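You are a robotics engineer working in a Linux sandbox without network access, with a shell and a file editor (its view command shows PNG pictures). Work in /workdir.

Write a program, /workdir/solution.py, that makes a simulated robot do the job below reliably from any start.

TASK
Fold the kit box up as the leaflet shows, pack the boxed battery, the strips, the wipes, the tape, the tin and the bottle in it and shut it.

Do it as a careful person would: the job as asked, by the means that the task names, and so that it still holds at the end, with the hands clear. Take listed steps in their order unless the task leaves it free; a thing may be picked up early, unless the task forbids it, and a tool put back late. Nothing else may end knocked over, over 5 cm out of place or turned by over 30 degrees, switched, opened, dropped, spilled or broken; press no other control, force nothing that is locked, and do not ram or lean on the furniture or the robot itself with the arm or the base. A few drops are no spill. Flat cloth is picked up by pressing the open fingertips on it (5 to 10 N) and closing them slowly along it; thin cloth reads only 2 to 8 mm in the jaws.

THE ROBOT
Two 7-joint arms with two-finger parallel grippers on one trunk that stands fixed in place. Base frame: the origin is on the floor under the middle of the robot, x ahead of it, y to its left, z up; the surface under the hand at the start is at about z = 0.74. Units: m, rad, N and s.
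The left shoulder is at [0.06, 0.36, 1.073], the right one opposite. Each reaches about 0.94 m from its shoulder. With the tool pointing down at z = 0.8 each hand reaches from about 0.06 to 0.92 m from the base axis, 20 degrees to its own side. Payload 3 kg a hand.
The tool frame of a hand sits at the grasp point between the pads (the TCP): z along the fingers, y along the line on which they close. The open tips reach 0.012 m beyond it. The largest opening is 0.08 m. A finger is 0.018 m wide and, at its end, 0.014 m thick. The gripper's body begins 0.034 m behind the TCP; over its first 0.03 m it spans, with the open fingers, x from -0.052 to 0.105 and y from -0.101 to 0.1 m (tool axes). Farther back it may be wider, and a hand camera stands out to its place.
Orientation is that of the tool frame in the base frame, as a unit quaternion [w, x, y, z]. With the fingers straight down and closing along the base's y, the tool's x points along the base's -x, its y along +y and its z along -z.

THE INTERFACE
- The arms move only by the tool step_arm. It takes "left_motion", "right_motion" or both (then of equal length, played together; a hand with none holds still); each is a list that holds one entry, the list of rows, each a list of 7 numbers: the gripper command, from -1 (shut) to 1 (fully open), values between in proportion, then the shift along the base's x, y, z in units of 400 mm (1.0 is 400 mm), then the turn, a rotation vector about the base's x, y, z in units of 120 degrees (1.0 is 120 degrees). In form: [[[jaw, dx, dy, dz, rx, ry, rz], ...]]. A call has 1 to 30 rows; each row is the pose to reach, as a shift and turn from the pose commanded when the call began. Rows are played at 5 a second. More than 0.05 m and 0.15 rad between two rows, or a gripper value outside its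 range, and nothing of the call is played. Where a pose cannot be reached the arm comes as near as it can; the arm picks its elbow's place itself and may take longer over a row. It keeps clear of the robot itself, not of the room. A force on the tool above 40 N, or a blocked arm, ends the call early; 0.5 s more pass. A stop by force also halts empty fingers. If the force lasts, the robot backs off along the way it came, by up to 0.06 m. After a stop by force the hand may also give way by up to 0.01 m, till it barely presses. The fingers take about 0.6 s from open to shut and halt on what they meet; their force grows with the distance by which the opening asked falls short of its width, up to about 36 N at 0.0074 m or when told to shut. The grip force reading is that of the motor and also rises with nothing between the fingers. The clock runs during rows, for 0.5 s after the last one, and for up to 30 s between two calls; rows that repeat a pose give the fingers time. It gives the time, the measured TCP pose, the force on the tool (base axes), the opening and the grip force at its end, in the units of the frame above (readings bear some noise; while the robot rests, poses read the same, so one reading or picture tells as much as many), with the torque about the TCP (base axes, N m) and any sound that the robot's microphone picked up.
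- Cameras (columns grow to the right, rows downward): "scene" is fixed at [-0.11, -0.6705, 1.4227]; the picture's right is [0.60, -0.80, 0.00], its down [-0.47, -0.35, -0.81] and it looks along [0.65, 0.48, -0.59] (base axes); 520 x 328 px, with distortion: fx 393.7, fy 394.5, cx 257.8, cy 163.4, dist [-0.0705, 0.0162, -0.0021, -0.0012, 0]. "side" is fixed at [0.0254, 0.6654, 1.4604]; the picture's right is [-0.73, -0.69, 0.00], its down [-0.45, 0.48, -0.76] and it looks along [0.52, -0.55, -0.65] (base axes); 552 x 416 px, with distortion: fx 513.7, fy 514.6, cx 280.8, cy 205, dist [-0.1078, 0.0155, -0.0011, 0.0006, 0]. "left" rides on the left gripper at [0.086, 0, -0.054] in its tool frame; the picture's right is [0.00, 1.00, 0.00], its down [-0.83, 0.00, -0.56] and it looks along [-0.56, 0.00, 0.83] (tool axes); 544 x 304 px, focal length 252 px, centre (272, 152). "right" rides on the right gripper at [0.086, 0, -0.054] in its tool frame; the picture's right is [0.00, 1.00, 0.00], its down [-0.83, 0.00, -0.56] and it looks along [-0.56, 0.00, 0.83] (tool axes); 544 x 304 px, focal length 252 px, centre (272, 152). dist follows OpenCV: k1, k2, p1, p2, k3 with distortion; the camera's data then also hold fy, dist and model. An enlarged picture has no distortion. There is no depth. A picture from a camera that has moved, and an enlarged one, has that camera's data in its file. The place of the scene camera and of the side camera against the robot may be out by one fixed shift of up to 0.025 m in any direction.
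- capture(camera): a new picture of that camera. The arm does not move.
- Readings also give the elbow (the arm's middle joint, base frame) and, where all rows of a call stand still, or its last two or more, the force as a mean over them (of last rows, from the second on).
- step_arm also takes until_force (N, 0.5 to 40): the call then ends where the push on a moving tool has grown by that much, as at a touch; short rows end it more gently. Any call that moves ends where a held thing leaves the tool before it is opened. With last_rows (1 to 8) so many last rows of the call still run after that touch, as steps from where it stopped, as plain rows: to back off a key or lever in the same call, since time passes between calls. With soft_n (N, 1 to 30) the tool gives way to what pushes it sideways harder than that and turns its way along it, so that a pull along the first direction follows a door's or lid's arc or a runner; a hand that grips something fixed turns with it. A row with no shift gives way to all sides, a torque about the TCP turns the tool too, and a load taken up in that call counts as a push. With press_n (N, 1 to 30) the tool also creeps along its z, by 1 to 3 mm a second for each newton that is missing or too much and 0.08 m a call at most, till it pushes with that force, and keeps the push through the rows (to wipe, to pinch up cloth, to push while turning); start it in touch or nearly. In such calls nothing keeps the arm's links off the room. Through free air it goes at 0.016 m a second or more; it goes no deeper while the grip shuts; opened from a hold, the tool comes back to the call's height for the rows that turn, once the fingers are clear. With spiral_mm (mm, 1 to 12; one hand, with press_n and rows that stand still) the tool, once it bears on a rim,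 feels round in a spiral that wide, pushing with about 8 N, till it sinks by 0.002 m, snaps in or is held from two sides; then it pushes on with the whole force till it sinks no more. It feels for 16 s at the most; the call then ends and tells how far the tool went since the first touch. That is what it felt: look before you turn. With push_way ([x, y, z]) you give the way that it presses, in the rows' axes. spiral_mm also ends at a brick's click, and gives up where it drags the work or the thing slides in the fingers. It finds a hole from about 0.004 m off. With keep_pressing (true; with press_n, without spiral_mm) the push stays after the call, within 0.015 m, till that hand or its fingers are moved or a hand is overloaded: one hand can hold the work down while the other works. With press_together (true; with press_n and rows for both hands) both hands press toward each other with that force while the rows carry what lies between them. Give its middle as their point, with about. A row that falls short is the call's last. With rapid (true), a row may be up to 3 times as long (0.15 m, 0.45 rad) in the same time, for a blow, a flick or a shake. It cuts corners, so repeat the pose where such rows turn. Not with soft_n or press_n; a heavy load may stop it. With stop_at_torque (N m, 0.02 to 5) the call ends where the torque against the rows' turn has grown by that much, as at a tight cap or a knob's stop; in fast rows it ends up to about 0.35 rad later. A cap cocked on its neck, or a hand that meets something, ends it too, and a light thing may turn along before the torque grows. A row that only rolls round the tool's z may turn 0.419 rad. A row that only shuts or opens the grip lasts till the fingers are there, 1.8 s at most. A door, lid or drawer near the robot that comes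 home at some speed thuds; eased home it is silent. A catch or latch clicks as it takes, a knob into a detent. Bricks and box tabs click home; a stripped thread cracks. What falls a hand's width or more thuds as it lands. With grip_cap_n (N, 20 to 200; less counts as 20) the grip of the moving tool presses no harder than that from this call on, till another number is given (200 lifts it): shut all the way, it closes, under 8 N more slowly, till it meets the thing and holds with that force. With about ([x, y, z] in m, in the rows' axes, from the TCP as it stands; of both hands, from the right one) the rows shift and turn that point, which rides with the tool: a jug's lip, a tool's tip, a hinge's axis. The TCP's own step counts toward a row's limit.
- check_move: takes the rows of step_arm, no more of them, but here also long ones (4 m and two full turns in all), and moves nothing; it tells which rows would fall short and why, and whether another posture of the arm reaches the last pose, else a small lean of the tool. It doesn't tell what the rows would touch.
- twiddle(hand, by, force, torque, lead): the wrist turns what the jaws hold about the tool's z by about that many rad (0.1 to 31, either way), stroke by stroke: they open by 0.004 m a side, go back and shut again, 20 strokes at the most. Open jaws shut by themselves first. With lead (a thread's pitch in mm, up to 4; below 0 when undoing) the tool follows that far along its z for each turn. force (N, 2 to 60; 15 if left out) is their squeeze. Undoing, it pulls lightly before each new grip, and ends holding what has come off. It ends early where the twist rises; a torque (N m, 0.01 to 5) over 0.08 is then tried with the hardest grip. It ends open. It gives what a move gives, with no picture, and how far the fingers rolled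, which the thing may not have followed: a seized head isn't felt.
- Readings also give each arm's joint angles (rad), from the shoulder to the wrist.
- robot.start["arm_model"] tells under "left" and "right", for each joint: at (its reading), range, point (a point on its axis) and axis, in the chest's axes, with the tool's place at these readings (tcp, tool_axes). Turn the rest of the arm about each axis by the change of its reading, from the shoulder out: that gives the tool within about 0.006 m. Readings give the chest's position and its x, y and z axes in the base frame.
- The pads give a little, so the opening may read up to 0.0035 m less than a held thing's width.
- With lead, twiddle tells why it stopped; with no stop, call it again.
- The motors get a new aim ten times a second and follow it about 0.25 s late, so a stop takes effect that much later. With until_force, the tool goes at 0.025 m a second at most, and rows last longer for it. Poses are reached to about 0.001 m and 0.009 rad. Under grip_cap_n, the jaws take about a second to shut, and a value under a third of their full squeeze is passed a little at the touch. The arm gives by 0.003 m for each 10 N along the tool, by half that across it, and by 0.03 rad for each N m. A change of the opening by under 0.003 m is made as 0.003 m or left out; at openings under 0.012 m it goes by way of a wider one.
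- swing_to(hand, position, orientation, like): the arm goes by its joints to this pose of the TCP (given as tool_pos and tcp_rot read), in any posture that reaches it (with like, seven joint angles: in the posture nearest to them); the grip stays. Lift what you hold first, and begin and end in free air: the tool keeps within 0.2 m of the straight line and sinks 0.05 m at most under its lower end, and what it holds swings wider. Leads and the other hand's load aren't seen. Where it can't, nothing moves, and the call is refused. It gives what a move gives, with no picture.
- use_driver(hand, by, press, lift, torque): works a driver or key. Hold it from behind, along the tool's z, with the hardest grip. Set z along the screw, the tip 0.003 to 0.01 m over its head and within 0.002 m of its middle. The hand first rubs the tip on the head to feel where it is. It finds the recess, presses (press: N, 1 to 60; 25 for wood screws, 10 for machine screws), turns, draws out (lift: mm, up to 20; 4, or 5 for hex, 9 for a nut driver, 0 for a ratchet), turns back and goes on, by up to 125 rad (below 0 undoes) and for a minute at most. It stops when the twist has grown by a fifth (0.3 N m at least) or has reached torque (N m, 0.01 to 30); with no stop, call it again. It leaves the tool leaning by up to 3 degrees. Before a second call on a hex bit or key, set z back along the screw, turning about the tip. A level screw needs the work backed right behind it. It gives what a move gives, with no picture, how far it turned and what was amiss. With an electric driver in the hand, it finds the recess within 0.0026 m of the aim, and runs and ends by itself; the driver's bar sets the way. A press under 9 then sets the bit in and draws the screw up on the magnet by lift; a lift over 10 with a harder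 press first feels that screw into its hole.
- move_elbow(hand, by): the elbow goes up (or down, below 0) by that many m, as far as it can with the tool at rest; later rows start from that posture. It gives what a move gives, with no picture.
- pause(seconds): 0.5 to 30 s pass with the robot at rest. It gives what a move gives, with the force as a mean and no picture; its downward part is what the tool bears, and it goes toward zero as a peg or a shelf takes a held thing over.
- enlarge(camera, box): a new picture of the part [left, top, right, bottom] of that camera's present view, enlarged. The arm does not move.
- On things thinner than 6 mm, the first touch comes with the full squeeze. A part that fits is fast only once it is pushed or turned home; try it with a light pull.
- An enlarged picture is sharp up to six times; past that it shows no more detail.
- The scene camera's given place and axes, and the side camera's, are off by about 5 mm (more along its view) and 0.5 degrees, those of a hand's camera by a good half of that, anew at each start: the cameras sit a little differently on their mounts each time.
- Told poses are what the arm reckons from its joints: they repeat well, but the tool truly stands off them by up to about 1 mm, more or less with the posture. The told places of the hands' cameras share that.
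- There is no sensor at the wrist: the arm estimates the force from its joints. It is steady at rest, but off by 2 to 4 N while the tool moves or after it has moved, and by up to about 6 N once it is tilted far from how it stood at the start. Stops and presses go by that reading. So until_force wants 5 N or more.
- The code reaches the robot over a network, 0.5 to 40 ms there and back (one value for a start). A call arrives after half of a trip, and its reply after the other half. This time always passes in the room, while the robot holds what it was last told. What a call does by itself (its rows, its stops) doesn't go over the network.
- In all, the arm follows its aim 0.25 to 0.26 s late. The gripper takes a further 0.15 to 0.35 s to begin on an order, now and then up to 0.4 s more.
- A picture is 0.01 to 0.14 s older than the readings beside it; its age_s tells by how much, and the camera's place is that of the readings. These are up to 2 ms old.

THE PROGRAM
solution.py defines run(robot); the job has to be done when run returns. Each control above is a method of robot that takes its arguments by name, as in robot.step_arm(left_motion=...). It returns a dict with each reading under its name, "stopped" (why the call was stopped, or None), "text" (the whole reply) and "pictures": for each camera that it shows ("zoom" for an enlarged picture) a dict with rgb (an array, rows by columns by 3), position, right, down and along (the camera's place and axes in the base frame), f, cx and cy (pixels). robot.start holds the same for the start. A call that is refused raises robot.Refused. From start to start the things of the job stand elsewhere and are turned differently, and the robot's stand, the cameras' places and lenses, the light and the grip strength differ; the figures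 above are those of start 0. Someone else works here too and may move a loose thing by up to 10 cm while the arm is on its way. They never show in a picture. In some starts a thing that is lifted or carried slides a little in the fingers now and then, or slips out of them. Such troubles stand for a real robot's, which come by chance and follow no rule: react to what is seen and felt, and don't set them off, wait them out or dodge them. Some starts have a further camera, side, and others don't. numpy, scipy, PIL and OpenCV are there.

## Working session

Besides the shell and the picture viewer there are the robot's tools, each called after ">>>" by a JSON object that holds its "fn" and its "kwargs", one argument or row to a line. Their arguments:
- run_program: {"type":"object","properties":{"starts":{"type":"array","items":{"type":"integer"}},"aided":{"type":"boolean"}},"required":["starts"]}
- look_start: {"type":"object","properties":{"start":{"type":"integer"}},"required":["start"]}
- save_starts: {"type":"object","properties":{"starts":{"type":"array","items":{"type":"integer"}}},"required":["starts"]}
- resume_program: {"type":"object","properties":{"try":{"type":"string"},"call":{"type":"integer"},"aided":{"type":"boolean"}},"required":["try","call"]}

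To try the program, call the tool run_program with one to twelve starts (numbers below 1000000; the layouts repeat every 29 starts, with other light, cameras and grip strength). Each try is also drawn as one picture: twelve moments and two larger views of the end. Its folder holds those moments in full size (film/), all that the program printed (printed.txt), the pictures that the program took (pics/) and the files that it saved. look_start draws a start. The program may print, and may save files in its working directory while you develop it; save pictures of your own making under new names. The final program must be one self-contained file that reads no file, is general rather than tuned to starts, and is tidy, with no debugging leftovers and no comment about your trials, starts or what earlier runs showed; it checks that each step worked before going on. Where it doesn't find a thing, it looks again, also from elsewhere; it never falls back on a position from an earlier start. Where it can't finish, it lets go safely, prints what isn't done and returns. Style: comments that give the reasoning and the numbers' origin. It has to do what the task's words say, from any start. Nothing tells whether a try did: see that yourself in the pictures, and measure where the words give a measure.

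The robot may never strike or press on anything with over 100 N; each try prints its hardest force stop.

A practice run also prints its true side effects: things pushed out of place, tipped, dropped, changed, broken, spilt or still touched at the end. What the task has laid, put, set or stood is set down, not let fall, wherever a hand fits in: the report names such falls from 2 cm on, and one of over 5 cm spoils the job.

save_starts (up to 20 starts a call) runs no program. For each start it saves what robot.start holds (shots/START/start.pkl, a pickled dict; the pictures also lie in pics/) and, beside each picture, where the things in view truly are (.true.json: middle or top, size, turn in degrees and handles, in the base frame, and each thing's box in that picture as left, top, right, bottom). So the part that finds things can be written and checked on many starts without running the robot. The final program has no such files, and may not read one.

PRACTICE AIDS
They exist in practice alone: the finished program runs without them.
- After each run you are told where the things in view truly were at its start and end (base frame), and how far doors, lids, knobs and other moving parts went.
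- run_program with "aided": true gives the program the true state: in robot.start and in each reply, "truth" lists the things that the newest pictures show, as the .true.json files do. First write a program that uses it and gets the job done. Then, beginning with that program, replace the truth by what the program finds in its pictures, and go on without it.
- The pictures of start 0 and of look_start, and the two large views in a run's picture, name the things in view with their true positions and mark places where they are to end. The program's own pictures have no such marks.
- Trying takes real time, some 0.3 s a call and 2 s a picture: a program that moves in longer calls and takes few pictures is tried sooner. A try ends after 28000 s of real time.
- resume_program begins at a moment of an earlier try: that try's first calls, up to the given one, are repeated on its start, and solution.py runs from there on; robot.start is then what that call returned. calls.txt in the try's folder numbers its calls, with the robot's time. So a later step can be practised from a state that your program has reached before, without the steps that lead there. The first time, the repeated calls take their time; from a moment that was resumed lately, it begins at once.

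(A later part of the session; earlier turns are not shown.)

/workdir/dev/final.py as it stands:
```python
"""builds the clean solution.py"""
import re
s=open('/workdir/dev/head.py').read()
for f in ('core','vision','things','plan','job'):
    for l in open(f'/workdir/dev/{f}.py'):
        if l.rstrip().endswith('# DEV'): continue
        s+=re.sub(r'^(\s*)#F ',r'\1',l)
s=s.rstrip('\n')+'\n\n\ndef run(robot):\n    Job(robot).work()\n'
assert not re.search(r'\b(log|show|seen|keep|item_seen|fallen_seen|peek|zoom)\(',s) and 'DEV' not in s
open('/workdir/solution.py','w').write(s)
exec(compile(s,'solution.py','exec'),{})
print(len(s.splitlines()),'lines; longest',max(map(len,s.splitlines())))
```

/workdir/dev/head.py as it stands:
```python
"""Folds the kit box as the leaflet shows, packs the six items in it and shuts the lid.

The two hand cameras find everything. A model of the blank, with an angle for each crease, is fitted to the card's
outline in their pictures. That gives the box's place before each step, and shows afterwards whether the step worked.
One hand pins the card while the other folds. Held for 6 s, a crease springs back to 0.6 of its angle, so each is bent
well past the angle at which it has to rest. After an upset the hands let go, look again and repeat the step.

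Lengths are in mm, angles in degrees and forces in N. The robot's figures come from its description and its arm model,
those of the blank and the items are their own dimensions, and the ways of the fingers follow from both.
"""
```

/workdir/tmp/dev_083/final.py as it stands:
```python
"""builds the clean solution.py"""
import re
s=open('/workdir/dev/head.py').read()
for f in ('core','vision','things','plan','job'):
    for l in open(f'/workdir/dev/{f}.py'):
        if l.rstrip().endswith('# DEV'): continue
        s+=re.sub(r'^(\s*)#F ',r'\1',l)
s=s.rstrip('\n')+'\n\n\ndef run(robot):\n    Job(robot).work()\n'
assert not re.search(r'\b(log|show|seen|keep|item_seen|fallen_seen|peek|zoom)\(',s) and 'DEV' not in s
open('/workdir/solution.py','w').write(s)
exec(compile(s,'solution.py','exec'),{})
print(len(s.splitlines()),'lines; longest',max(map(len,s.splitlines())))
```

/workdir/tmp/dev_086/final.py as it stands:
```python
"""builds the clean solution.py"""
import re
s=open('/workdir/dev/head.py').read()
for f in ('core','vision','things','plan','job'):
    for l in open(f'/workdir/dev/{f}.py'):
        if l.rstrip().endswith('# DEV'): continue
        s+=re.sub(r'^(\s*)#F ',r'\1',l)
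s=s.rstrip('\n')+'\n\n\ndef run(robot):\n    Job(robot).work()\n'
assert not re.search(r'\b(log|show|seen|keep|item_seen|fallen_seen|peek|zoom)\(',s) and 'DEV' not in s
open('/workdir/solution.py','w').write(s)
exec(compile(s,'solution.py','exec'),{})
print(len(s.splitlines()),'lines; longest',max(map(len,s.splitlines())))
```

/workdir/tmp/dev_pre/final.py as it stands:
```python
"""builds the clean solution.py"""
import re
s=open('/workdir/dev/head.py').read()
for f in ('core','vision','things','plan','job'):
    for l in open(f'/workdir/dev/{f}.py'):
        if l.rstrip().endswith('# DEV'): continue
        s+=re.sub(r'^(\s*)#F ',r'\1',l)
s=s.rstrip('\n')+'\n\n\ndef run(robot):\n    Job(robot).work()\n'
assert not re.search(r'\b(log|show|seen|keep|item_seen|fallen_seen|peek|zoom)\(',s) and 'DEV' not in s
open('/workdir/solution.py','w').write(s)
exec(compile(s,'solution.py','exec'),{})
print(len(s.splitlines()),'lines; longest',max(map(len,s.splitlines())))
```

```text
truly, at the start (base frame, m): kit box middle [0.5, -0.026, 0.741], turned 166.0 degrees; boxed battery middle [0.379, 0.337, 0.748], turned -161.0 degrees; kit box inside top [0.5, -0.027, 0.743], turned 166.0 degrees; strips middle [0.614, -0.403, 0.748], turned 168.0 degrees; wipes middle [0.56, 0.227, 0.749], turned -9.0 degrees; tape middle [0.387, -0.454, 0.75], turned 77.0 degrees; tin middle [0.445, 0.24, 0.749], turned -26.0 degrees; bottle middle [0.45, -0.582, 0.749], turned -73.0 degrees; box leaflet middle [0.788, 0.007, 0.873], turned -91.0 degrees; kit box lid middle [0.445, -0.242, 0.741], turned to 0.0 degrees (shut 90.0, open 0.0); kit box left lid wing middle [0.562, -0.275, 0.741], turned to 0.0 degrees (shut 90.0, open 0.0); kit box lid flap middle [0.419, -0.343, 0.741], turned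 to 0.0 degrees (shut 90.0, open 0.0); kit box left front ear middle [0.656, 0.053, 0.741], turned to -0.0 degrees (shut 90.0, open 0.0); kit box back wall middle [0.472, -0.136, 0.741], turned to -0.0 degrees (shut 90.0, open 0.0); kit box inner wall middle [0.542, 0.139, 0.741], turned to -0.0 degrees (shut 90.0, open 0.0); kit box left back ear middle [0.599, -0.168, 0.741], turned to 0.0 degrees (shut 90.0, open 0.0)
truly, at the end (base frame, m): kit box middle [0.465, -0.027, 0.741], turned -173.0 degrees; boxed battery middle [0.501, 0.002, 0.751], turned -173.0 degrees; kit box inside top [0.465, -0.028, 0.743], turned -173.0 degrees; strips middle [0.474, -0.065, 0.751], turned -82.0 degrees; wipes middle [0.415, -0.039, 0.752], turned 7.0 degrees; tape middle [0.406, 0.014, 0.753], turned 174.0 degrees; tin middle [0.417, -0.09, 0.752], turned -109.0 degrees; bottle middle [0.529, -0.058, 0.752], turned 98.0 degrees; kit box wall top middle [0.455, 0.059, 0.792], turned to 89.0 degrees (shut 90.0, open 0.0); kit box right front ear middle [0.378, 0.049, 0.767], turned to 89.6 degrees (shut 90.0, open 0.0); kit box lid flap middle [0.456, 0.05, 0.772], turned to 87.8 degrees (shut 90.0, open 0.0); kit box right lid wing middle [0.366, -0.043, 0.773], turned to 95.5 degrees (shut 90.0, open 0.0); kit box front wall middle [0.454, 0.062, 0.767], turned to 89.4 degrees (shut 90.0, open 0.0); kit box inner wall middle [0.455, 0.055, 0.767], turned to 90.2 degrees (shut 90.0, open 0.0); kit box lid middle [0.466, -0.034, 0.792], turned to 91.9 degrees (shut 90.0, open 0.0); kit box right side middle [0.359, -0.04, 0.767], turned to 89.3 degrees (shut 90.0, open 0.0)
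truly, parts that move: kit box lid turns from 90 (shut) to 0 (open) degrees: 0 at the start, -0.1 to 91.9 on the way, 91.9 at the end; kit box left lid wing turns from 90 (shut) to 0 (open) degrees: 0 at the start, 0 to 159.8 on the way, 94 at the end; kit box lid flap turns from 90 (shut) to 0 (open) degrees: 0 at the start, 0 to 127.2 on the way, 87.8 at the end; kit box left front ear turns from 90 (shut) to 0 (open) degrees: -0 at the start, -23.9 to 149.4 on the way, 89.6 at the end; kit box back wall turns from 90 (shut) to 0 (open) degrees: -0 at the start, -0.8 to 90.6 on the way, 87.7 at the end; kit box inner wall turns from 90 (shut) to 0 (open) degrees: -0 at the start, -1.5 to 109.4 on the way, 90.2 at the end; kit box left back ear turns from 90 (shut) to 0 (open) degrees: 0 at the start, -9.1 to 157.6 on the way, 91.9 at the end; kit box right lid wing turns from 90 (shut) to 0 (open) degrees: 0 at the start, 0 to 163.5 on the way, 95.5 at the end
The box is folded, packed and shut.

start 2017: the program ran to its end; ended at 966 s after 523 calls; force stops 0; side effects: none; picture: runs/096_start2017/film.png
truly, at the start (base frame, m): kit box middle [0.593, 0.012, 0.741], turned 180.0 degrees; boxed battery middle [0.48, 0.324, 0.748], turned 20.0 degrees; kit box inside top [0.593, 0.011, 0.743], turned 180.0 degrees; strips middle [0.586, -0.398, 0.748], turned 163.0 degrees; wipes middle [0.604, 0.345, 0.749], turned -67.0 degrees; tape middle [0.477, -0.376, 0.75], turned -120.0 degrees; tin middle [0.77, 0.323, 0.749], turned 167.0 degrees; bottle middle [0.746, -0.332, 0.749], turned 89.0 degrees; kit box right front ear middle [0.462, 0.128, 0.741], turned to -0.0 degrees (shut 90.0, open 0.0); kit box wall top middle [0.594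, 0.155, 0.741], turned to -0.0 degrees (shut 90.0, open 0.0); kit box inner wall middle [0.594, 0.183, 0.741], turned to -0.0 degrees (shut 90.0, open 0.0); kit box front wall middle [0.594, 0.127, 0.741], turned to -0.0 degrees (shut 90.0, open 0.0); kit box right side middle [0.461, 0.013, 0.741], turned to 0.0 degrees (shut 90.0, open 0.0); kit box lid flap middle [0.591, -0.315, 0.741], turned to 0.0 degrees (shut 90.0, open 0.0); kit box lid middle [0.592, -0.211, 0.741], turned to 0.0 degrees (shut 90.0, open 0.0); kit box left front ear middle [0.725, 0.127, 0.741], turned to -0.0 degrees (shut 90.0, open 0.0)
truly, at the end (base frame, m): kit box middle [0.52, 0.059, 0.741], turned -178.0 degrees; boxed battery middle [0.559, 0.085, 0.751], turned 2.0 degrees; strips middle [0.528, 0.018, 0.751], turned -87.0 degrees; wipes middle [0.468, 0.05, 0.752], turned 2.0 degrees; tape middle [0.465, 0.101, 0.753], turned -27.0 degrees; tin middle [0.468, -0.002, 0.752], turned 80.0 degrees; bottle middle [0.583, 0.019, 0.752], turned 93.0 degrees; kit box wall top middle [0.516, 0.145, 0.792], turned to 88.4 degrees (shut 90.0, open 0.0); kit box right front ear middle [0.439, 0.142, 0.767], turned to 89.6 degrees (shut 90.0, open 0.0); kit box lid flap middle [0.517, 0.137, 0.773], turned to 88.0 degrees (shut 90.0, open 0.0); kit box right lid wing middle [0.42, 0.052, 0.773], turned to 95.3 degrees (shut 90.0, open 0.0); kit box front wall middle [0.516, 0.149, 0.767], turned to 89.4 degrees (shut 90.0, open 0.0); kit box inner wall middle [0.517, 0.141, 0.767], turned to 90.8 degrees (shut 90.0, open 0.0); kit box lid middle [0.521, 0.052, 0.793], turned to 91.6 degrees (shut 90.0, open 0.0); kit box right side middle [0.414, 0.055, 0.767], turned to 89.2 degrees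 (shut 90.0, open 0.0); kit box right back ear middle [0.445, -0.029, 0.767], turned to 91.5 degrees (shut 90.0, open 0.0)
truly, parts that move: kit box right front ear turns from 90 (shut) to 0 (open) degrees: -0 at the start, -42.2 to 149 on the way, 89.6 at the end; kit box wall top turns from 90 (shut) to 0 (open) degrees: -0 at the start, -0.2 to 97.9 on the way, 88.4 at the end; kit box inner wall turns from 90 (shut) to 0 (open) degrees: -0 at the start, -3.4 to 106.2 on the way, 90.8 at the end; kit box front wall turns from 90 (shut) to 0 (open) degrees: -0 at the start, -0.2 to 90.9 on the way, 89.4 at the end; kit box right side turns from 90 (shut) to 0 (open) degrees: 0 at the start, 0 to 150.2 on the way, 89.2 at the end; kit box lid flap turns from 90 (shut) to 0 (open) degrees: 0 at the start, 0 to 127.8 on the way, 88 at the end; kit box lid turns from 90 (shut) to 0 (open) degrees: 0 at the start, -0.8 to 91.6 on the way, 91.6 at the end; kit box left front ear turns from 90 (shut) to 0 (open) degrees: -0 at the start, -21.8 to 149.3 on the way, 89.6 at the end
The box is folded, packed and shut.

start 2018: the program ran to its end; ended at 1059 s after 594 calls; force stops 2, the hardest at 40 N; side effects: none; picture: runs/096_start2018/film.png
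truly, at the start (base frame, m): kit box middle [0.572, -0.021, 0.741], turned -154.0 degrees; boxed battery middle [0.485, 0.414, 0.748], turned -77.0 degrees; kit box inside top [0.572, -0.022, 0.743], turned -154.0 degrees; strips middle [0.617, -0.448, 0.748], turned -88.0 degrees; wipes middle [0.542, 0.274, 0.749], turned -88.0 degrees; tape middle [0.51, -0.484, 0.75], turned -149.0 degrees; tin middle [0.7, 0.37, 0.749], turned 148.0 degrees; bottle middle [0.862, -0.393, 0.749], turned 41.0 degrees; kit box right back ear middle [0.502, -0.18, 0.741], turned to 0.0 degrees (shut 90.0, open 0.0); kit box left front ear middle [0.641, 0.14, 0.741], turned to -0.0 degrees (shut 90.0, open 0.0); kit box inner wall middle [0.498, 0.133, 0.741], turned to -0.0 degrees (shut 90.0, open 0.0); kit box right lid wing middle [0.56, -0.277, 0.741], turned to 0.0 degrees (shut 90.0, open 0.0); kit box wall top middle [0.51, 0.108, 0.741], turned to -0.0 degrees (shut 90.0, open 0.0); kit box front wall middle [0.522, 0.082, 0.741], turned to -0.0 degrees (shut 90.0, open 0.0); kit box right side middle [0.453, -0.077, 0.741], turned to 0.0 degrees (shut 90.0, open 0.0); kit box back wall middle [0.621, -0.124, 0.741], turned to -0.0 degrees (shut 90.0, open 0.0)
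truly, at the end (base frame, m): kit box middle [0.538, 0.12, 0.741], turned -178.0 degrees; boxed battery middle [0.576, 0.146, 0.751], turned 2.0 degrees; kit box inside top [0.538, 0.118, 0.743], turned -178.0 degrees; strips middle [0.544, 0.08, 0.751], turned 92.0 degrees; wipes middle [0.486, 0.112, 0.752], turned 2.0 degrees; tape middle [0.484, 0.165, 0.753], turned -57.0 degrees; bottle middle [0.599, 0.085, 0.752], turned 92.0 degrees; kit box wall top middle [0.536, 0.206, 0.792], turned to 88.5 degrees (shut 90.0, open 0.0); kit box right front ear middle [0.458, 0.204, 0.767], turned to 89.6 degrees (shut 90.0, open 0.0); kit box lid flap middle [0.536, 0.198, 0.773], turned to 88.0 degrees (shut 90.0, open 0.0); kit box right lid wing middle [0.438, 0.114, 0.773], turned to 95.5 degrees (shut 90.0, open 0.0); kit box front wall middle [0.536, 0.209, 0.767], turned to 89.4 degrees (shut 90.0, open 0.0); kit box inner wall middle [0.536, 0.202, 0.767], turned to 90.7 degrees (shut 90.0, open 0.0); kit box lid middle [0.539, 0.113, 0.793], turned to 91.6 degrees (shut 90.0, open 0.0); kit box right side middle [0.432, 0.117, 0.767], turned to 89.2 degrees (shut 90.0, open 0.0); kit box right back ear middle [0.462, 0.033, 0.767], turned to 91.5 degrees (shut 90.0, open 0.0)
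truly, parts that move: kit box right back ear turns from 90 (shut) to 0 (open) degrees: 0 at the start, -42.5 to 159 on the way, 91.5 at the end; kit box left front ear turns from 90 (shut) to 0 (open) degrees: -0 at the start, -25.7 to 149.8 on the way, 89.6 at the end; kit box inner wall turns from 90 (shut) to 0 (open) degrees: -0 at the start, -3.2 to 108.5 on the way, 90.7 at the end; kit box right lid wing turns from 90 (shut) to 0 (open) degrees: 0 at the start, 0 to 163.7 on the way, 95.5 at the end; kit box wall top turns from 90 (shut) to 0 (open) degrees: -0 at the start, -0.1 to 97.9 on the way, 88.5 at the end; kit box front wall turns from 90 (shut) to 0 (open) degrees: -0 at the start, -1.2 to 91.5 on the way, 89.4 at the end; kit box right side turns from 90 (shut) to 0 (open) degrees: 0 at the start, 0 to 150.3 on the way, 89.2 at the end; kit box back wall turns from 90 (shut) to 0 (open) degrees: -0 at the start, -0.4 to 90.6 on the way, 87.6 at the end
The box is folded, packed and shut.

start 2028: the program ran to its end; ended at 997 s after 542 calls; force stops 0; side effects: none; picture: runs/096_start2028/film.png
truly, at the start (base frame, m): kit box middle [0.453, 0.014, 0.741], turned -156.0 degrees; boxed battery middle [0.441, 0.456, 0.748], turned -179.0 degrees; kit box inside top [0.454, 0.013, 0.743], turned -156.0 degrees; strips middle [0.43, -0.436, 0.748], turned -132.0 degrees; wipes middle [0.563, 0.256, 0.749], turned 59.0 degrees; tape middle [0.343, -0.311, 0.75], turned 47.0 degrees; tin middle [0.389, 0.267, 0.749], turned -154.0 degrees; bottle middle [0.653, -0.38, 0.749], turned 144.0 degrees; box leaflet middle [0.779, 0.14, 0.873], turned -89.0 degrees; kit box left front ear middle [0.527, 0.172, 0.741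], turned to -0.0 degrees (shut 90.0, open 0.0); kit box right lid wing middle [0.432, -0.242, 0.741], turned to 0.0 degrees (shut 90.0, open 0.0); kit box lid flap middle [0.584, -0.286, 0.741], turned to 0.0 degrees (shut 90.0, open 0.0); kit box lid middle [0.542, -0.191, 0.741], turned to 0.0 degrees (shut 90.0, open 0.0); kit box left side middle [0.574, 0.067, 0.741], turned to 0.0 degrees (shut 90.0, open 0.0); kit box right back ear middle [0.378, -0.143, 0.741], turned to 0.0 degrees (shut 90.0, open 0.0); kit box back wall middle [0.499, -0.091, 0.741], turned to -0.0 degrees (shut 90.0, open 0.0)
truly, at the end (base frame, m): kit box middle [0.457, 0.036, 0.741], turned -172.0 degrees; boxed battery middle [0.492, 0.065, 0.751], turned -173.0 degrees; kit box inside top [0.457, 0.034, 0.743], turned -172.0 degrees; strips middle [0.466, -0.003, 0.751], turned -82.0 degrees; wipes middle [0.406, 0.023, 0.752], turned 7.0 degrees; tape middle [0.397, 0.075, 0.753], turned 104.0 degrees; tin middle [0.41, -0.027, 0.752], turned 170.0 degrees; bottle middle [0.52, 0.008, 0.752], turned -82.0 degrees; kit box wall top middle [0.446, 0.121, 0.792], turned to 88.8 degrees (shut 90.0, open 0.0); kit box right front ear middle [0.369, 0.111, 0.767], turned to 89.6 degrees (shut 90.0, open 0.0); kit box lid flap middle [0.447, 0.113, 0.773], turned to 88.0 degrees (shut 90.0, open 0.0); kit box right lid wing middle [0.358, 0.019, 0.773], turned to 95.1 degrees (shut 90.0, open 0.0); kit box front wall middle [0.445, 0.124, 0.767], turned to 89.4 degrees (shut 90.0, open 0.0); kit box inner wall middle [0.446, 0.117, 0.767], turned to 90.4 degrees (shut 90.0, open 0.0); kit box lid middle [0.458, 0.029, 0.792], turned to 91.7 degrees (shut 90.0, open 0.0); kit box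 right side middle [0.351, 0.022, 0.767], turned to 89.3 degrees (shut 90.0, open 0.0)
truly, parts that move: kit box left front ear turns from 90 (shut) to 0 (open) degrees: -0 at the start, -24.1 to 149.2 on the way, 89.6 at the end; kit box right lid wing turns from 90 (shut) to 0 (open) degrees: 0 at the start, 0 to 161.8 on the way, 95.1 at the end; kit box lid flap turns from 90 (shut) to 0 (open) degrees: 0 at the start, 0 to 128.4 on the way, 88 at the end; kit box lid turns from 90 (shut) to 0 (open) degrees: 0 at the start, -0.9 to 91.7 on the way, 91.7 at the end; kit box left side turns from 90 (shut) to 0 (open) degrees: 0 at the start, 0 to 144.9 on the way, 89.2 at the end; kit box right back ear turns from 90 (shut) to 0 (open) degrees: 0 at the start, -44.3 to 159.1 on the way, 92 at the end; kit box back wall turns from 90 (shut) to 0 (open) degrees: -0 at the start, -0.5 to 90.6 on the way, 87.7 at the end; kit box inner wall turns from 90 (shut) to 0 (open) degrees: -0 at the start, -2.5 to 105.5 on the way, 90.4 at the end
The box is folded, packed and shut.

start 2030: the program ran to its end; ended at 1041 s after 567 calls; force stops 0; side effects: none; picture: runs/096_start2030/film.png
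truly, at the start (base frame, m): kit box middle [0.446, -0.032, 0.741], turned -158.0 degrees; boxed battery middle [0.569, 0.376, 0.748], turned -137.0 degrees; kit box inside top [0.446, -0.034, 0.743], turned -158.0 degrees; strips middle [0.537, -0.457, 0.748], turned -13.0 degrees; wipes middle [0.529, 0.225, 0.749], turned -56.0 degrees; tape middle [0.355, -0.427, 0.75], turned -60.0 degrees; tin middle [0.647, 0.205, 0.749], turned 153.0 degrees; bottle middle [0.628, -0.455, 0.749], turned -126.0 degrees; kit box lid flap middle [0.569, -0.336, 0.741], turned to 0.0 degrees (shut 90.0, open 0.0); kit box lid middle [0.53, -0.239, 0.741], turned to 0.0 degrees (shut 90.0, open 0.0); kit box right lid wing middle [0.418, -0.288, 0.741], turned to 0.0 degrees (shut 90.0, open 0.0); kit box left front ear middle [0.524, 0.124, 0.741], turned to -0.0 degrees (shut 90.0, open 0.0); kit box left side middle [0.568, 0.018, 0.741], turned to 0.0 degrees (shut 90.0, open 0.0); kit box left lid wing middle [0.643, -0.196, 0.741], turned to 0.0 degrees (shut 90.0, open 0.0); kit box back wall middle [0.489, -0.138, 0.741], turned to -0.0 degrees (shut 90.0, open 0.0); kit box right back ear middle [0.367, -0.187, 0.741], turned to 0.0 degrees (shut 90.0, open 0.0)
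truly, at the end (base frame, m): kit box middle [0.446, 0.107, 0.741], turned 178.0 degrees; boxed battery middle [0.487, 0.13, 0.751], turned 178.0 degrees; kit box inside top [0.446, 0.106, 0.743], turned 178.0 degrees; strips middle [0.448, 0.07, 0.751], turned 89.0 degrees; wipes middle [0.394, 0.103, 0.752], turned -2.0 degrees; tape middle [0.392, 0.158, 0.753], turned -16.0 degrees; tin middle [0.39, 0.052, 0.752], turned 61.0 degrees; bottle middle [0.504, 0.069, 0.752], turned -91.0 degrees; kit box wall top middle [0.449, 0.193, 0.792], turned to 89.0 degrees (shut 90.0, open 0.0); kit box right front ear middle [0.371, 0.195, 0.767], turned to 89.6 degrees (shut 90.0, open 0.0); kit box lid flap middle [0.448, 0.185, 0.774], turned to 88.4 degrees (shut 90.0, open 0.0); kit box right lid wing middle [0.346, 0.107, 0.774], turned to 96.5 degrees (shut 90.0, open 0.0); kit box front wall middle [0.449, 0.197, 0.767], turned to 89.4 degrees (shut 90.0, open 0.0); kit box inner wall middle [0.449, 0.189, 0.767], turned to 90.2 degrees (shut 90.0, open 0.0); kit box lid middle [0.446, 0.1, 0.793], turned to 91.2 degrees (shut 90.0, open 0.0); kit box right side middle [0.339, 0.11, 0.767], turned to 89.2 degrees (shut 90.0, open 0.0)
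truly, parts that move: kit box lid flap turns from 90 (shut) to 0 (open) degrees: 0 at the start, 0 to 127.9 on the way, 88.4 at the end; kit box lid turns from 90 (shut) to 0 (open) degrees: 0 at the start, -0.1 to 91.2 on the way, 91.2 at the end; kit box right lid wing turns from 90 (shut) to 0 (open) degrees: 0 at the start, 0 to 164 on the way, 96.5 at the end; kit box left front ear turns from 90 (shut) to 0 (open) degrees: -0 at the start, -22.1 to 149.8 on the way, 89.6 at the end; kit box left side turns from 90 (shut) to 0 (open) degrees: 0 at the start, 0 to 144.2 on the way, 89.2 at the end; kit box left lid wing turns from 90 (shut) to 0 (open) degrees: 0 at the start, 0 to 160.3 on the way, 94.4 at the end; kit box back wall turns from 90 (shut) to 0 (open) degrees: -0 at the start, -0.7 to 90.7 on the way, 87.7 at the end; kit box right back ear turns from 90 (shut) to 0 (open) degrees: 0 at the start, -38.8 to 161.1 on the way, 92.5 at the end
The box is folded, packed and shut.

start 2036: the program ran to its end; ended at 996 s after 542 calls; force stops 0; side effects: none; picture: runs/096_start2036/film.png
truly, at the start (base frame, m): kit box middle [0.384, 0.058, 0.741], turned -173.0 degrees; boxed battery middle [0.395, 0.381, 0.748], turned 59.0 degrees; kit box inside top [0.385, 0.056, 0.743], turned -173.0 degrees; strips middle [0.531, -0.32, 0.748], turned -177.0 degrees; wipes middle [0.555, 0.391, 0.749], turned -144.0 degrees; tape middle [0.284, -0.386, 0.75], turned -44.0 degrees; tin middle [0.615, 0.3, 0.749], turned -176.0 degrees; bottle middle [0.575, -0.405, 0.749], turned -44.0 degrees; kit box left lid wing middle [0.531, -0.153, 0.741], turned to 0.0 degrees (shut 90.0, open 0.0); kit box lid middle [0.41, -0.164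, 0.741], turned to 0.0 degrees (shut 90.0, open 0.0); kit box left front ear middle [0.502, 0.187, 0.741], turned to -0.0 degrees (shut 90.0, open 0.0); box leaflet middle [0.721, -0.103, 0.873], turned -97.0 degrees; kit box left back ear middle [0.528, -0.04, 0.741], turned to 0.0 degrees (shut 90.0, open 0.0); kit box lid flap middle [0.422, -0.268, 0.741], turned to 0.0 degrees (shut 90.0, open 0.0); kit box back wall middle [0.398, -0.056, 0.741], turned to -0.0 degrees (shut 90.0, open 0.0); kit box right lid wing middle [0.29, -0.181, 0.741], turned to 0.0 degrees (shut 90.0, open 0.0)
truly, at the end (base frame, m): kit box middle [0.422, 0.109, 0.741], turned 175.0 degrees; boxed battery middle [0.464, 0.126, 0.751], turned -5.0 degrees; kit box inside top [0.422, 0.108, 0.743], turned 175.0 degrees; strips middle [0.423, 0.069, 0.751], turned -94.0 degrees; wipes middle [0.372, 0.104, 0.752], turned 175.0 degrees; tin middle [0.363, 0.052, 0.752], turned 89.0 degrees; bottle middle [0.477, 0.065, 0.752], turned 86.0 degrees; kit box wall top middle [0.429, 0.195, 0.792], turned to 88.8 degrees (shut 90.0, open 0.0); kit box right front ear middle [0.352, 0.201, 0.767], turned to 89.6 degrees (shut 90.0, open 0.0); kit box lid flap middle [0.429, 0.187, 0.773], turned to 88.0 degrees (shut 90.0, open 0.0); kit box right lid wing middle [0.322, 0.114, 0.773], turned to 96.1 degrees (shut 90.0, open 0.0); kit box front wall middle [0.43, 0.198, 0.767], turned to 89.4 degrees (shut 90.0, open 0.0); kit box inner wall middle [0.429, 0.191, 0.767], turned to 90.4 degrees (shut 90.0, open 0.0); kit box lid middle [0.422, 0.102, 0.793], turned to 91.5 degrees (shut 90.0, open 0.0); kit box right side middle [0.316, 0.118, 0.767], turned to 89.2 degrees (shut 90.0,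 open 0.0); kit box right back ear middle [0.337, 0.031, 0.767], turned to 91.2 degrees (shut 90.0, open 0.0)
truly, parts that move: kit box left lid wing turns from 90 (shut) to 0 (open) degrees: 0 at the start, 0 to 160.2 on the way, 94 at the end; kit box lid turns from 90 (shut) to 0 (open) degrees: 0 at the start, -0.1 to 91.5 on the way, 91.5 at the end; kit box left front ear turns from 90 (shut) to 0 (open) degrees: -0 at the start, -23.2 to 148.3 on the way, 89.6 at the end; kit box left back ear turns from 90 (shut) to 0 (open) degrees: 0 at the start, -8.4 to 154.8 on the way, 90.8 at the end; kit box lid flap turns from 90 (shut) to 0 (open) degrees: 0 at the start, 0 to 128 on the way, 88 at the end; kit box back wall turns from 90 (shut) to 0 (open) degrees: -0 at the start, -0.4 to 90.6 on the way, 87.6 at the end; kit box right lid wing turns from 90 (shut) to 0 (open) degrees: 0 at the start, 0 to 163.3 on the way, 96.1 at the end; kit box inner wall turns from 90 (shut) to 0 (open) degrees: -0 at the start, -3 to 108.9 on the way, 90.4 at the end
The box is folded, packed and shut.

start 2040: the program ran to its end; ended at 1017 s after 558 calls; force stops 0; side effects: none; picture: runs/096_start2040/film.png
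truly, at the start (base frame, m): kit box middle [0.471, -0.076, 0.741], turned -174.0 degrees; boxed battery middle [0.339, 0.248, 0.748], turned 20.0 degrees; kit box inside top [0.471, -0.078, 0.743], turned -174.0 degrees; strips middle [0.426, -0.597, 0.748], turned 134.0 degrees; wipes middle [0.453, 0.233, 0.749], turned 148.0 degrees; tape middle [0.448, -0.504, 0.75], turned -108.0 degrees; tin middle [0.605, 0.198, 0.749], turned 109.0 degrees; bottle middle [0.571, -0.525, 0.749], turned -150.0 degrees; kit box lid flap middle [0.507, -0.402, 0.741], turned to 0.0 degrees (shut 90.0, open 0.0); kit box lid middle [0.495, -0.298, 0.741], turned to 0.0 degrees (shut 90.0, open 0.0); kit box front wall middle [0.458, 0.037, 0.741], turned to -0.0 degrees (shut 90.0, open 0.0); kit box wall top middle [0.455, 0.066, 0.741], turned to -0.0 degrees (shut 90.0, open 0.0); kit box inner wall middle [0.452, 0.093, 0.741], turned to -0.0 degrees (shut 90.0, open 0.0); kit box right front ear middle [0.327, 0.024, 0.741], turned to -0.0 degrees (shut 90.0, open 0.0); kit box right lid wing middle [0.375, -0.315, 0.741], turned to 0.0 degrees (shut 90.0, open 0.0); kit box left lid wing middle [0.616, -0.288, 0.741], turned to 0.0 degrees (shut 90.0, open 0.0)
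truly, at the end (base frame, m): kit box middle [0.427, 0.106, 0.741], turned -177.0 degrees; boxed battery middle [0.465, 0.133, 0.751], turned 2.0 degrees; kit box inside top [0.427, 0.104, 0.743], turned -177.0 degrees; strips middle [0.435, 0.066, 0.751], turned -87.0 degrees; wipes middle [0.376, 0.098, 0.752], turned -177.0 degrees; tape middle [0.372, 0.149, 0.753], turned -16.0 degrees; bottle middle [0.489, 0.071, 0.752], turned -87.0 degrees; kit box wall top middle [0.423, 0.192, 0.792], turned to 89.0 degrees (shut 90.0, open 0.0); kit box right front ear middle [0.346, 0.188, 0.767], turned to 89.6 degrees (shut 90.0, open 0.0); kit box lid flap middle [0.424, 0.184, 0.772], turned to 87.7 degrees (shut 90.0, open 0.0); kit box right lid wing middle [0.327, 0.098, 0.773], turned to 94.8 degrees (shut 90.0, open 0.0); kit box front wall middle [0.423, 0.195, 0.767], turned to 89.4 degrees (shut 90.0, open 0.0); kit box inner wall middle [0.423, 0.188, 0.767], turned to 90.2 degrees (shut 90.0, open 0.0); kit box lid middle [0.427, 0.099, 0.792], turned to 91.9 degrees (shut 90.0, open 0.0); kit box right side middle [0.32, 0.101, 0.767], turned to 89.2 degrees (shut 90.0, open 0.0); kit box right back ear middle [0.352, 0.018, 0.767], turned to 91.4 degrees (shut 90.0, open 0.0)
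truly, parts that move: kit box lid flap turns from 90 (shut) to 0 (open) degrees: 0 at the start, 0 to 126.6 on the way, 87.7 at the end; kit box lid turns from 90 (shut) to 0 (open) degrees: 0 at the start, -0.6 to 91.9 on the way, 91.9 at the end; kit box front wall turns from 90 (shut) to 0 (open) degrees: -0 at the start, -1.1 to 91.5 on the way, 89.4 at the end; kit box wall top turns from 90 (shut) to 0 (open) degrees: -0 at the start, -0.3 to 97.9 on the way, 89 at the end; kit box inner wall turns from 90 (shut) to 0 (open) degrees: -0 at the start, -3 to 101.6 on the way, 90.2 at the end; kit box right front ear turns from 90 (shut) to 0 (open) degrees: -0 at the start, -18 to 152.1 on the way, 89.6 at the end; kit box right lid wing turns from 90 (shut) to 0 (open) degrees: 0 at the start, 0 to 162.8 on the way, 94.8 at the end; kit box left lid wing turns from 90 (shut) to 0 (open) degrees: 0 at the start, -0.1 to 159.9 on the way, 94 at the end
The box is folded, packed and shut.

start 2065: the program ran to its end; ended at 940 s after 513 calls; force stops 0; side effects: none; picture: runs/096_start2065/film.png
truly, at the start (base frame, m): kit box middle [0.384, 0.058, 0.741], turned -173.0 degrees; boxed battery middle [0.395, 0.381, 0.748], turned 59.0 degrees; kit box inside top [0.385, 0.056, 0.743], turned -173.0 degrees; strips middle [0.531, -0.32, 0.748], turned -177.0 degrees; wipes middle [0.555, 0.391, 0.749], turned -144.0 degrees; tape middle [0.284, -0.386, 0.75], turned -44.0 degrees; tin middle [0.615, 0.3, 0.749], turned -176.0 degrees; bottle middle [0.575, -0.405, 0.749], turned -44.0 degrees; kit box left lid wing middle [0.531, -0.153, 0.741], turned to 0.0 degrees (shut 90.0, open 0.0); kit box lid middle [0.41, -0.164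, 0.741], turned to 0.0 degrees (shut 90.0, open 0.0); kit box lid flap middle [0.422, -0.268, 0.741], turned to 0.0 degrees (shut 90.0, open 0.0); box leaflet middle [0.721, -0.103, 0.873], turned -97.0 degrees; kit box left back ear middle [0.528, -0.04, 0.741], turned to 0.0 degrees (shut 90.0, open 0.0); kit box back wall middle [0.398, -0.056, 0.741], turned to -0.0 degrees (shut 90.0, open 0.0); kit box right lid wing middle [0.29, -0.181, 0.741], turned to 0.0 degrees (shut 90.0, open 0.0); kit box left front ear middle [0.502, 0.187, 0.741], turned to -0.0 degrees (shut 90.0, open 0.0)
truly, at the end (base frame, m): kit box middle [0.422, 0.111, 0.741], turned 177.0 degrees; boxed battery middle [0.462, 0.135, 0.751], turned -2.0 degrees; kit box inside top [0.422, 0.109, 0.743], turned 177.0 degrees; strips middle [0.424, 0.072, 0.751], turned -93.0 degrees; wipes middle [0.37, 0.109, 0.752], turned 177.0 degrees; tape middle [0.37, 0.162, 0.753], turned 43.0 degrees; tin middle [0.364, 0.057, 0.752], turned 91.0 degrees; bottle middle [0.479, 0.071, 0.752], turned 87.0 degrees; kit box wall top middle [0.427, 0.197, 0.792], turned to 88.8 degrees (shut 90.0, open 0.0); kit box right front ear middle [0.35, 0.201, 0.767], turned to 89.6 degrees (shut 90.0, open 0.0); kit box lid flap middle [0.427, 0.189, 0.773], turned to 88.2 degrees (shut 90.0, open 0.0); kit box right lid wing middle [0.322, 0.114, 0.773], turned to 96.3 degrees (shut 90.0, open 0.0); kit box front wall middle [0.427, 0.2, 0.767], turned to 89.4 degrees (shut 90.0, open 0.0); kit box inner wall middle [0.427, 0.193, 0.767], turned to 90.4 degrees (shut 90.0, open 0.0); kit box lid middle [0.422, 0.104, 0.793], turned to 91.4 degrees (shut 90.0, open 0.0); kit box right side middle [0.316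, 0.117, 0.767], turned to 89.3 degrees (shut 90.0, open 0.0)
truly, parts that move: kit box left lid wing turns from 90 (shut) to 0 (open) degrees: 0 at the start, 0 to 160.1 on the way, 94.1 at the end; kit box lid turns from 90 (shut) to 0 (open) degrees: 0 at the start, -0.1 to 91.4 on the way, 91.4 at the end; kit box lid flap turns from 90 (shut) to 0 (open) degrees: 0 at the start, 0 to 126.6 on the way, 88.2 at the end; kit box left back ear turns from 90 (shut) to 0 (open) degrees: 0 at the start, -10.7 to 154.8 on the way, 91.1 at the end; kit box back wall turns from 90 (shut) to 0 (open) degrees: -0 at the start, -0.1 to 90.7 on the way, 87.7 at the end; kit box right lid wing turns from 90 (shut) to 0 (open) degrees: 0 at the start, 0 to 163.8 on the way, 96.3 at the end; kit box left front ear turns from 90 (shut) to 0 (open) degrees: -0 at the start, -26.6 to 147.3 on the way, 89.6 at the end; kit box inner wall turns from 90 (shut) to 0 (open) degrees: -0 at the start, -2.7 to 109.2 on the way, 90.4 at the end
The box is folded, packed and shut.

start 2094: the program ran to its end; ended at 1045 s after 570 calls; force stops 1, the hardest at 40 N; side effects: none; picture: runs/096_start2094/film.png
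truly, at the start (base frame, m): kit box middle [0.385, 0.058, 0.741], turned -173.0 degrees; boxed battery middle [0.395, 0.381, 0.748], turned 59.0 degrees; kit box inside top [0.385, 0.056, 0.743], turned -173.0 degrees; strips middle [0.531, -0.32, 0.748], turned -177.0 degrees; wipes middle [0.555, 0.391, 0.749], turned -144.0 degrees; tape middle [0.284, -0.386, 0.75], turned -44.0 degrees; tin middle [0.615, 0.3, 0.749], turned -176.0 degrees; bottle middle [0.575, -0.405, 0.749], turned -44.0 degrees; kit box left front ear middle [0.502, 0.187, 0.741], turned to -0.0 degrees (shut 90.0, open 0.0); box leaflet middle [0.721, -0.104, 0.873], turned -97.0 degrees; kit box left lid wing middle [0.531, -0.153, 0.741], turned to 0.0 degrees (shut 90.0, open 0.0); kit box left side middle [0.515, 0.073, 0.741], turned to 0.0 degrees (shut 90.0, open 0.0); kit box inner wall middle [0.365, 0.227, 0.741], turned to -0.0 degrees (shut 90.0, open 0.0); kit box wall top middle [0.368, 0.2, 0.741], turned to -0.0 degrees (shut 90.0, open 0.0); kit box lid flap middle [0.422, -0.268, 0.741], turned to 0.0 degrees (shut 90.0, open 0.0); kit box front wall middle [0.371, 0.171, 0.741], turned to -0.0 degrees (shut 90.0, open 0.0)
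truly, at the end (base frame, m): kit box middle [0.427, 0.103, 0.741], turned 174.0 degrees; boxed battery middle [0.469, 0.121, 0.751], turned -6.0 degrees; kit box inside top [0.427, 0.101, 0.743], turned 174.0 degrees; strips middle [0.428, 0.061, 0.751], turned -94.0 degrees; wipes middle [0.375, 0.1, 0.752], turned 175.0 degrees; tape middle [0.377, 0.154, 0.753], turned 40.0 degrees; tin middle [0.368, 0.049, 0.752], turned 88.0 degrees; bottle middle [0.482, 0.058, 0.752], turned 85.0 degrees; kit box wall top middle [0.436, 0.188, 0.792], turned to 88.1 degrees (shut 90.0, open 0.0); kit box right front ear middle [0.359, 0.196, 0.767], turned to 89.6 degrees (shut 90.0, open 0.0); kit box lid flap middle [0.435, 0.18, 0.772], turned to 87.8 degrees (shut 90.0, open 0.0); kit box right lid wing middle [0.327, 0.109, 0.773], turned to 95.4 degrees (shut 90.0, open 0.0); kit box front wall middle [0.436, 0.191, 0.767], turned to 89.4 degrees (shut 90.0, open 0.0); kit box inner wall middle [0.435, 0.184, 0.767], turned to 91.1 degrees (shut 90.0, open 0.0); kit box right side middle [0.321, 0.113, 0.767], turned to 89.6 degrees (shut 90.0, open 0.0); kit box lid middle [0.426, 0.096, 0.792], turned to 91.8 degrees (shut 90.0, open 0.0)
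truly, parts that move: kit box left front ear turns from 90 (shut) to 0 (open) degrees: -0 at the start, -24.7 to 150.1 on the way, 89.6 at the end; kit box left lid wing turns from 90 (shut) to 0 (open) degrees: 0 at the start, 0 to 160.1 on the way, 94.2 at the end; kit box left side turns from 90 (shut) to 0 (open) degrees: 0 at the start, 0 to 145.1 on the way, 89.2 at the end; kit box inner wall turns from 90 (shut) to 0 (open) degrees: -0 at the start, -2.7 to 108.2 on the way, 91.1 at the end; kit box wall top turns from 90 (shut) to 0 (open) degrees: -0 at the start, -0 to 97.8 on the way, 88.1 at the end; kit box lid flap turns from 90 (shut) to 0 (open) degrees: 0 at the start, 0 to 126.7 on the way, 87.8 at the end; kit box front wall turns from 90 (shut) to 0 (open) degrees: -0 at the start, -2.8 to 91.6 on the way, 89.4 at the end; kit box lid turns from 90 (shut) to 0 (open) degrees: 0 at the start, -0.1 to 91.8 on the way, 91.8 at the end
The box is folded, packed and shut.
```

```bash
cd /workdir && python3 dev/final.py && cp solution.py dev/solution_096c.py && for d in runs/096_start*; do echo "== $d"; grep -h "UPSET\|STOP\|splayed\|thud\|count\|lid slope" $d/log.txt | cut -c1-210 | awk '/count/{c=c" "$2$3$4; next}{print} END{print "count:"c}'; done
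```

```text
2258 lines; longest 130
== runs/096_start2013
   #219 STOP stopped in row 29 (left hand): the held thing left the tool; the commanded pose is now the measured one
   splayed left [ 0.12  0.54  0.66  2.28  0.18  0.16 -1.12]
   splayed left [-0.01  0.6   0.75  2.28 -0.16  0.16 -0.87]
   #286 STOP stopped in row 3 (left hand): the force on the tool passed its limit at 40 N (the readings are from after the stop); the commanded pose is now the measured one
!!!! UPSET Upset('stopped in row 3 (left hand): the force on the tool passed its limit at 40 N (the readings are from aft ['fold_wing', 'fold_panel', 'move', 'play']
!!!! UPSET Upset('the fingers have missed the strips') ['pack', 'pick']
!!!! UPSET Upset('a finger met something beside the strips') ['pack', 'pick']
lid slope 179.0 0.98
count: count#524t=918 battery[0.79,0.78] strips[0.76,0.75] wipes[0.86,0.74] tape[0.84,0.85] tin[0.7,0.56] bottle[0.88,0.91]
== runs/096_start2014
   #218 STOP stopped in row 29 (left hand): the held thing left the tool; the commanded pose is now the measured one
lid slope 180.0 0.98
count: count#462t=846 battery[0.76,0.77] strips[0.75,0.71] wipes[0.74,0.64] tape[0.85,0.86] tin[0.69,0.68] bottle[0.87,0.92]
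== runs/096_start2015
   #219 STOP stopped in row 29 (left hand): the held thing left the tool; the commanded pose is now the measured one
   #220 STOP stopped in row 1 (left hand): the held thing left the tool; the commanded pose is now the measured one
   #385 STOP stopped in row 10 (right hand): the held thing left the tool; the commanded pose is now the measured one
   #385 heard: thud
!!!! UPSET Upset('stopped in row 10 (right hand): the held thing left the tool; the commanded pose is now the measured on ['pack', 'set_down', 'travel', 'go', 'play']
lid slope 179.5 0.96
count: count#491t=893 battery[0.76,0.82] strips[0.78,0.75] wipes[0.75,0.6] tape[0.85,0.82] tin[0.71,0.7] bottle[0.87,0.89]
== runs/096_start2016
   #209 STOP stopped in row 29 (left hand): the held thing left the tool; the commanded pose is now the measured one
!!!! UPSET Upset('the fingers have missed the strips') ['pack', 'pick']
lid slope 179.5 0.95
count: count#455t=828 battery[0.86,0.87] strips[0.89,0.84] wipes[0.77,0.68] tape[0.83,0.86] tin[0.7,0.57] bottle[0.87,0.9]
== runs/096_start2017
!!!! UPSET Upset('the bottle did not come to lie in place') ['pack']
!!!! UPSET Upset('a finger met something beside the bottle') ['pack', 'pick']
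lid slope 179.0 0.96
count: count#486t=878 battery[0.84,0.85] strips[0.75,0.71] wipes[0.75,0.66] tape[0.86,0.85] tin[0.55,0.52] bottle[0.84,0.86]
== runs/096_start2018
   #37 STOP stopped in row 11 (left hand): the force on the tool passed its limit at 40 N (the readings are from after the stop); the commanded pose is now the measured one
!!!! UPSET Upset('stopped in row 11 (left hand): the force on the tool passed its limit at 40 N (the readings are from af ['fold_side', 'fold_panel', 'press', 'move', 'play']
!!!! UPSET Upset('out of reach') ['fold_side', 'fold_panel', 'meet_edge', 'touch', 'move', 'play']
   #241 STOP stopped in row 3 (left hand): the force on the tool passed its limit at 40 N (the readings are from after the stop); the commanded pose is now the measured one
   #299 STOP stopped in row 22 (left hand): the held thing left the tool; the commanded pose is now the measured one
   #300 STOP stopped in row 8 (left hand): the held thing left the tool; the commanded pose is now the measured one
!!!! UPSET Upset('the fingers have missed the tin') ['pack', 'pick']
lid slope 179.5 0.98
count: count#557t=971 battery[0.84,0.83] strips[0.75,0.73] wipes[0.85,0.78] tape[0.82,0.85] tin[0.66,0.57] bottle[0.88,0.89]
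== runs/096_start2028
!!!! UPSET Upset('the box has moved') ['fold_wing', 'hold_for', 'check']
   #456 STOP stopped in row 6 (left hand): the held thing left the tool; the commanded pose is now the measured one
!!!! UPSET Upset('stopped in row 6 (left hand): the held thing left the tool; the commanded pose is now the measured one' ['pack', 'set_down', 'travel', 'go', 'play']
lid slope 179.5 0.94
count: count#505t=908 battery[0.81,0.83] strips[0.91,0.84] wipes[0.79,0.65] tape[0.87,0.86] tin[0.71,0.64] bottle[0.87,0.91]
== runs/096_start2030
   #237 STOP stopped in row 29 (left hand): the held thing left the tool; the commanded pose is now the measured one
   splayed left [ 0.13  0.54  0.68  2.29  0.09  0.14 -1.02]
!!!! UPSET Upset('the far wing did not come up') ['fold_wing', 'fold_panel']
   #455 STOP stopped in row 12 (right hand): the held thing left the tool; the commanded pose is now the measured one
   #455 heard: thud
!!!! UPSET Upset('stopped in row 12 (right hand): the held thing left the tool; the commanded pose is now the measured on ['pack', 'set_down', 'travel', 'go', 'play']
lid slope 179.0 0.94
count: count#531t=955 battery[0.73,0.82] strips[0.9,0.88] wipes[0.92,0.76] tape[0.83,0.77] tin[0.6,0.53] bottle[0.87,0.92]
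== runs/096_start2036
   splayed left [ 0.21  0.47  0.68  2.37  0.38  0.12 -1.25]
   splayed left [ 0.03  0.54  0.78  2.38 -0.12  0.1  -0.86]
   #404 STOP stopped in row 6 (left hand): the held thing left the tool; the commanded pose is now the measured one
!!!! UPSET Upset('stopped in row 6 (left hand): the held thing left the tool; the commanded pose is now the measured one' ['pack', 'set_down', 'travel', 'go', 'play']
lid slope 179.0 0.98
count: count#506t=910 battery[0.82,0.8] strips[0.85,0.76] wipes[0.85,0.71] tape[0.55,0.58] tin[0.77,0.54] bottle[0.87,0.9]
== runs/096_start2040
!!!! UPSET Upset('the box has moved') ['fold_ear', 'hold_for', 'check']
   splayed left [ 0.13  0.54  0.68  2.32 -0.05  0.09 -0.8 ]
lid slope 179.5 0.98
count: count#522t=932 battery[0.74,0.82] strips[0.8,0.76] wipes[0.72,0.62] tape[0.53,0.68] tin[0.73,0.71] bottle[0.87,0.91]
== runs/096_start2065
   #219 STOP stopped in row 29 (left hand): the held thing left the tool; the commanded pose is now the measured one
   splayed left [ 0.21  0.47  0.68  2.37  0.36  0.12 -1.22]
   splayed left [ 0.05  0.54  0.77  2.38 -0.1   0.1  -0.87]
lid slope 179.0 0.98
count: count#477t=854 battery[0.85,0.83] strips[0.77,0.76] wipes[0.78,0.67] tape[0.55,0.64] tin[0.59,0.62] bottle[0.88,0.88]
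== runs/096_start2094
!!!! UPSET Upset('the near side did not come up') ['fold_side', 'fold_panel']
   #130 STOP stopped in row 4 (left hand): the force on the tool passed its limit at 40 N (the readings are from after the stop); the commanded pose is now the measured one
!!!! UPSET Upset('stopped in row 4 (left hand): the force on the tool passed its limit at 40 N (the readings are from aft ['fold_ear', 'descend', 'move', 'play']
   splayed left [ 0.22  0.48  0.66  2.35  0.35  0.12 -1.22]
   splayed left [ 0.08  0.53  0.75  2.36 -0.02  0.11 -0.94]
!!!! UPSET Upset('a finger met something beside the wipes') ['pack', 'pick']
lid slope 179.5 0.97
count: count#532t=952 battery[0.85,0.8] strips[0.79,0.76] wipes[0.76,0.68] tape[0.53,0.46] tin[0.63,0.54] bottle[0.87,0.88]
```

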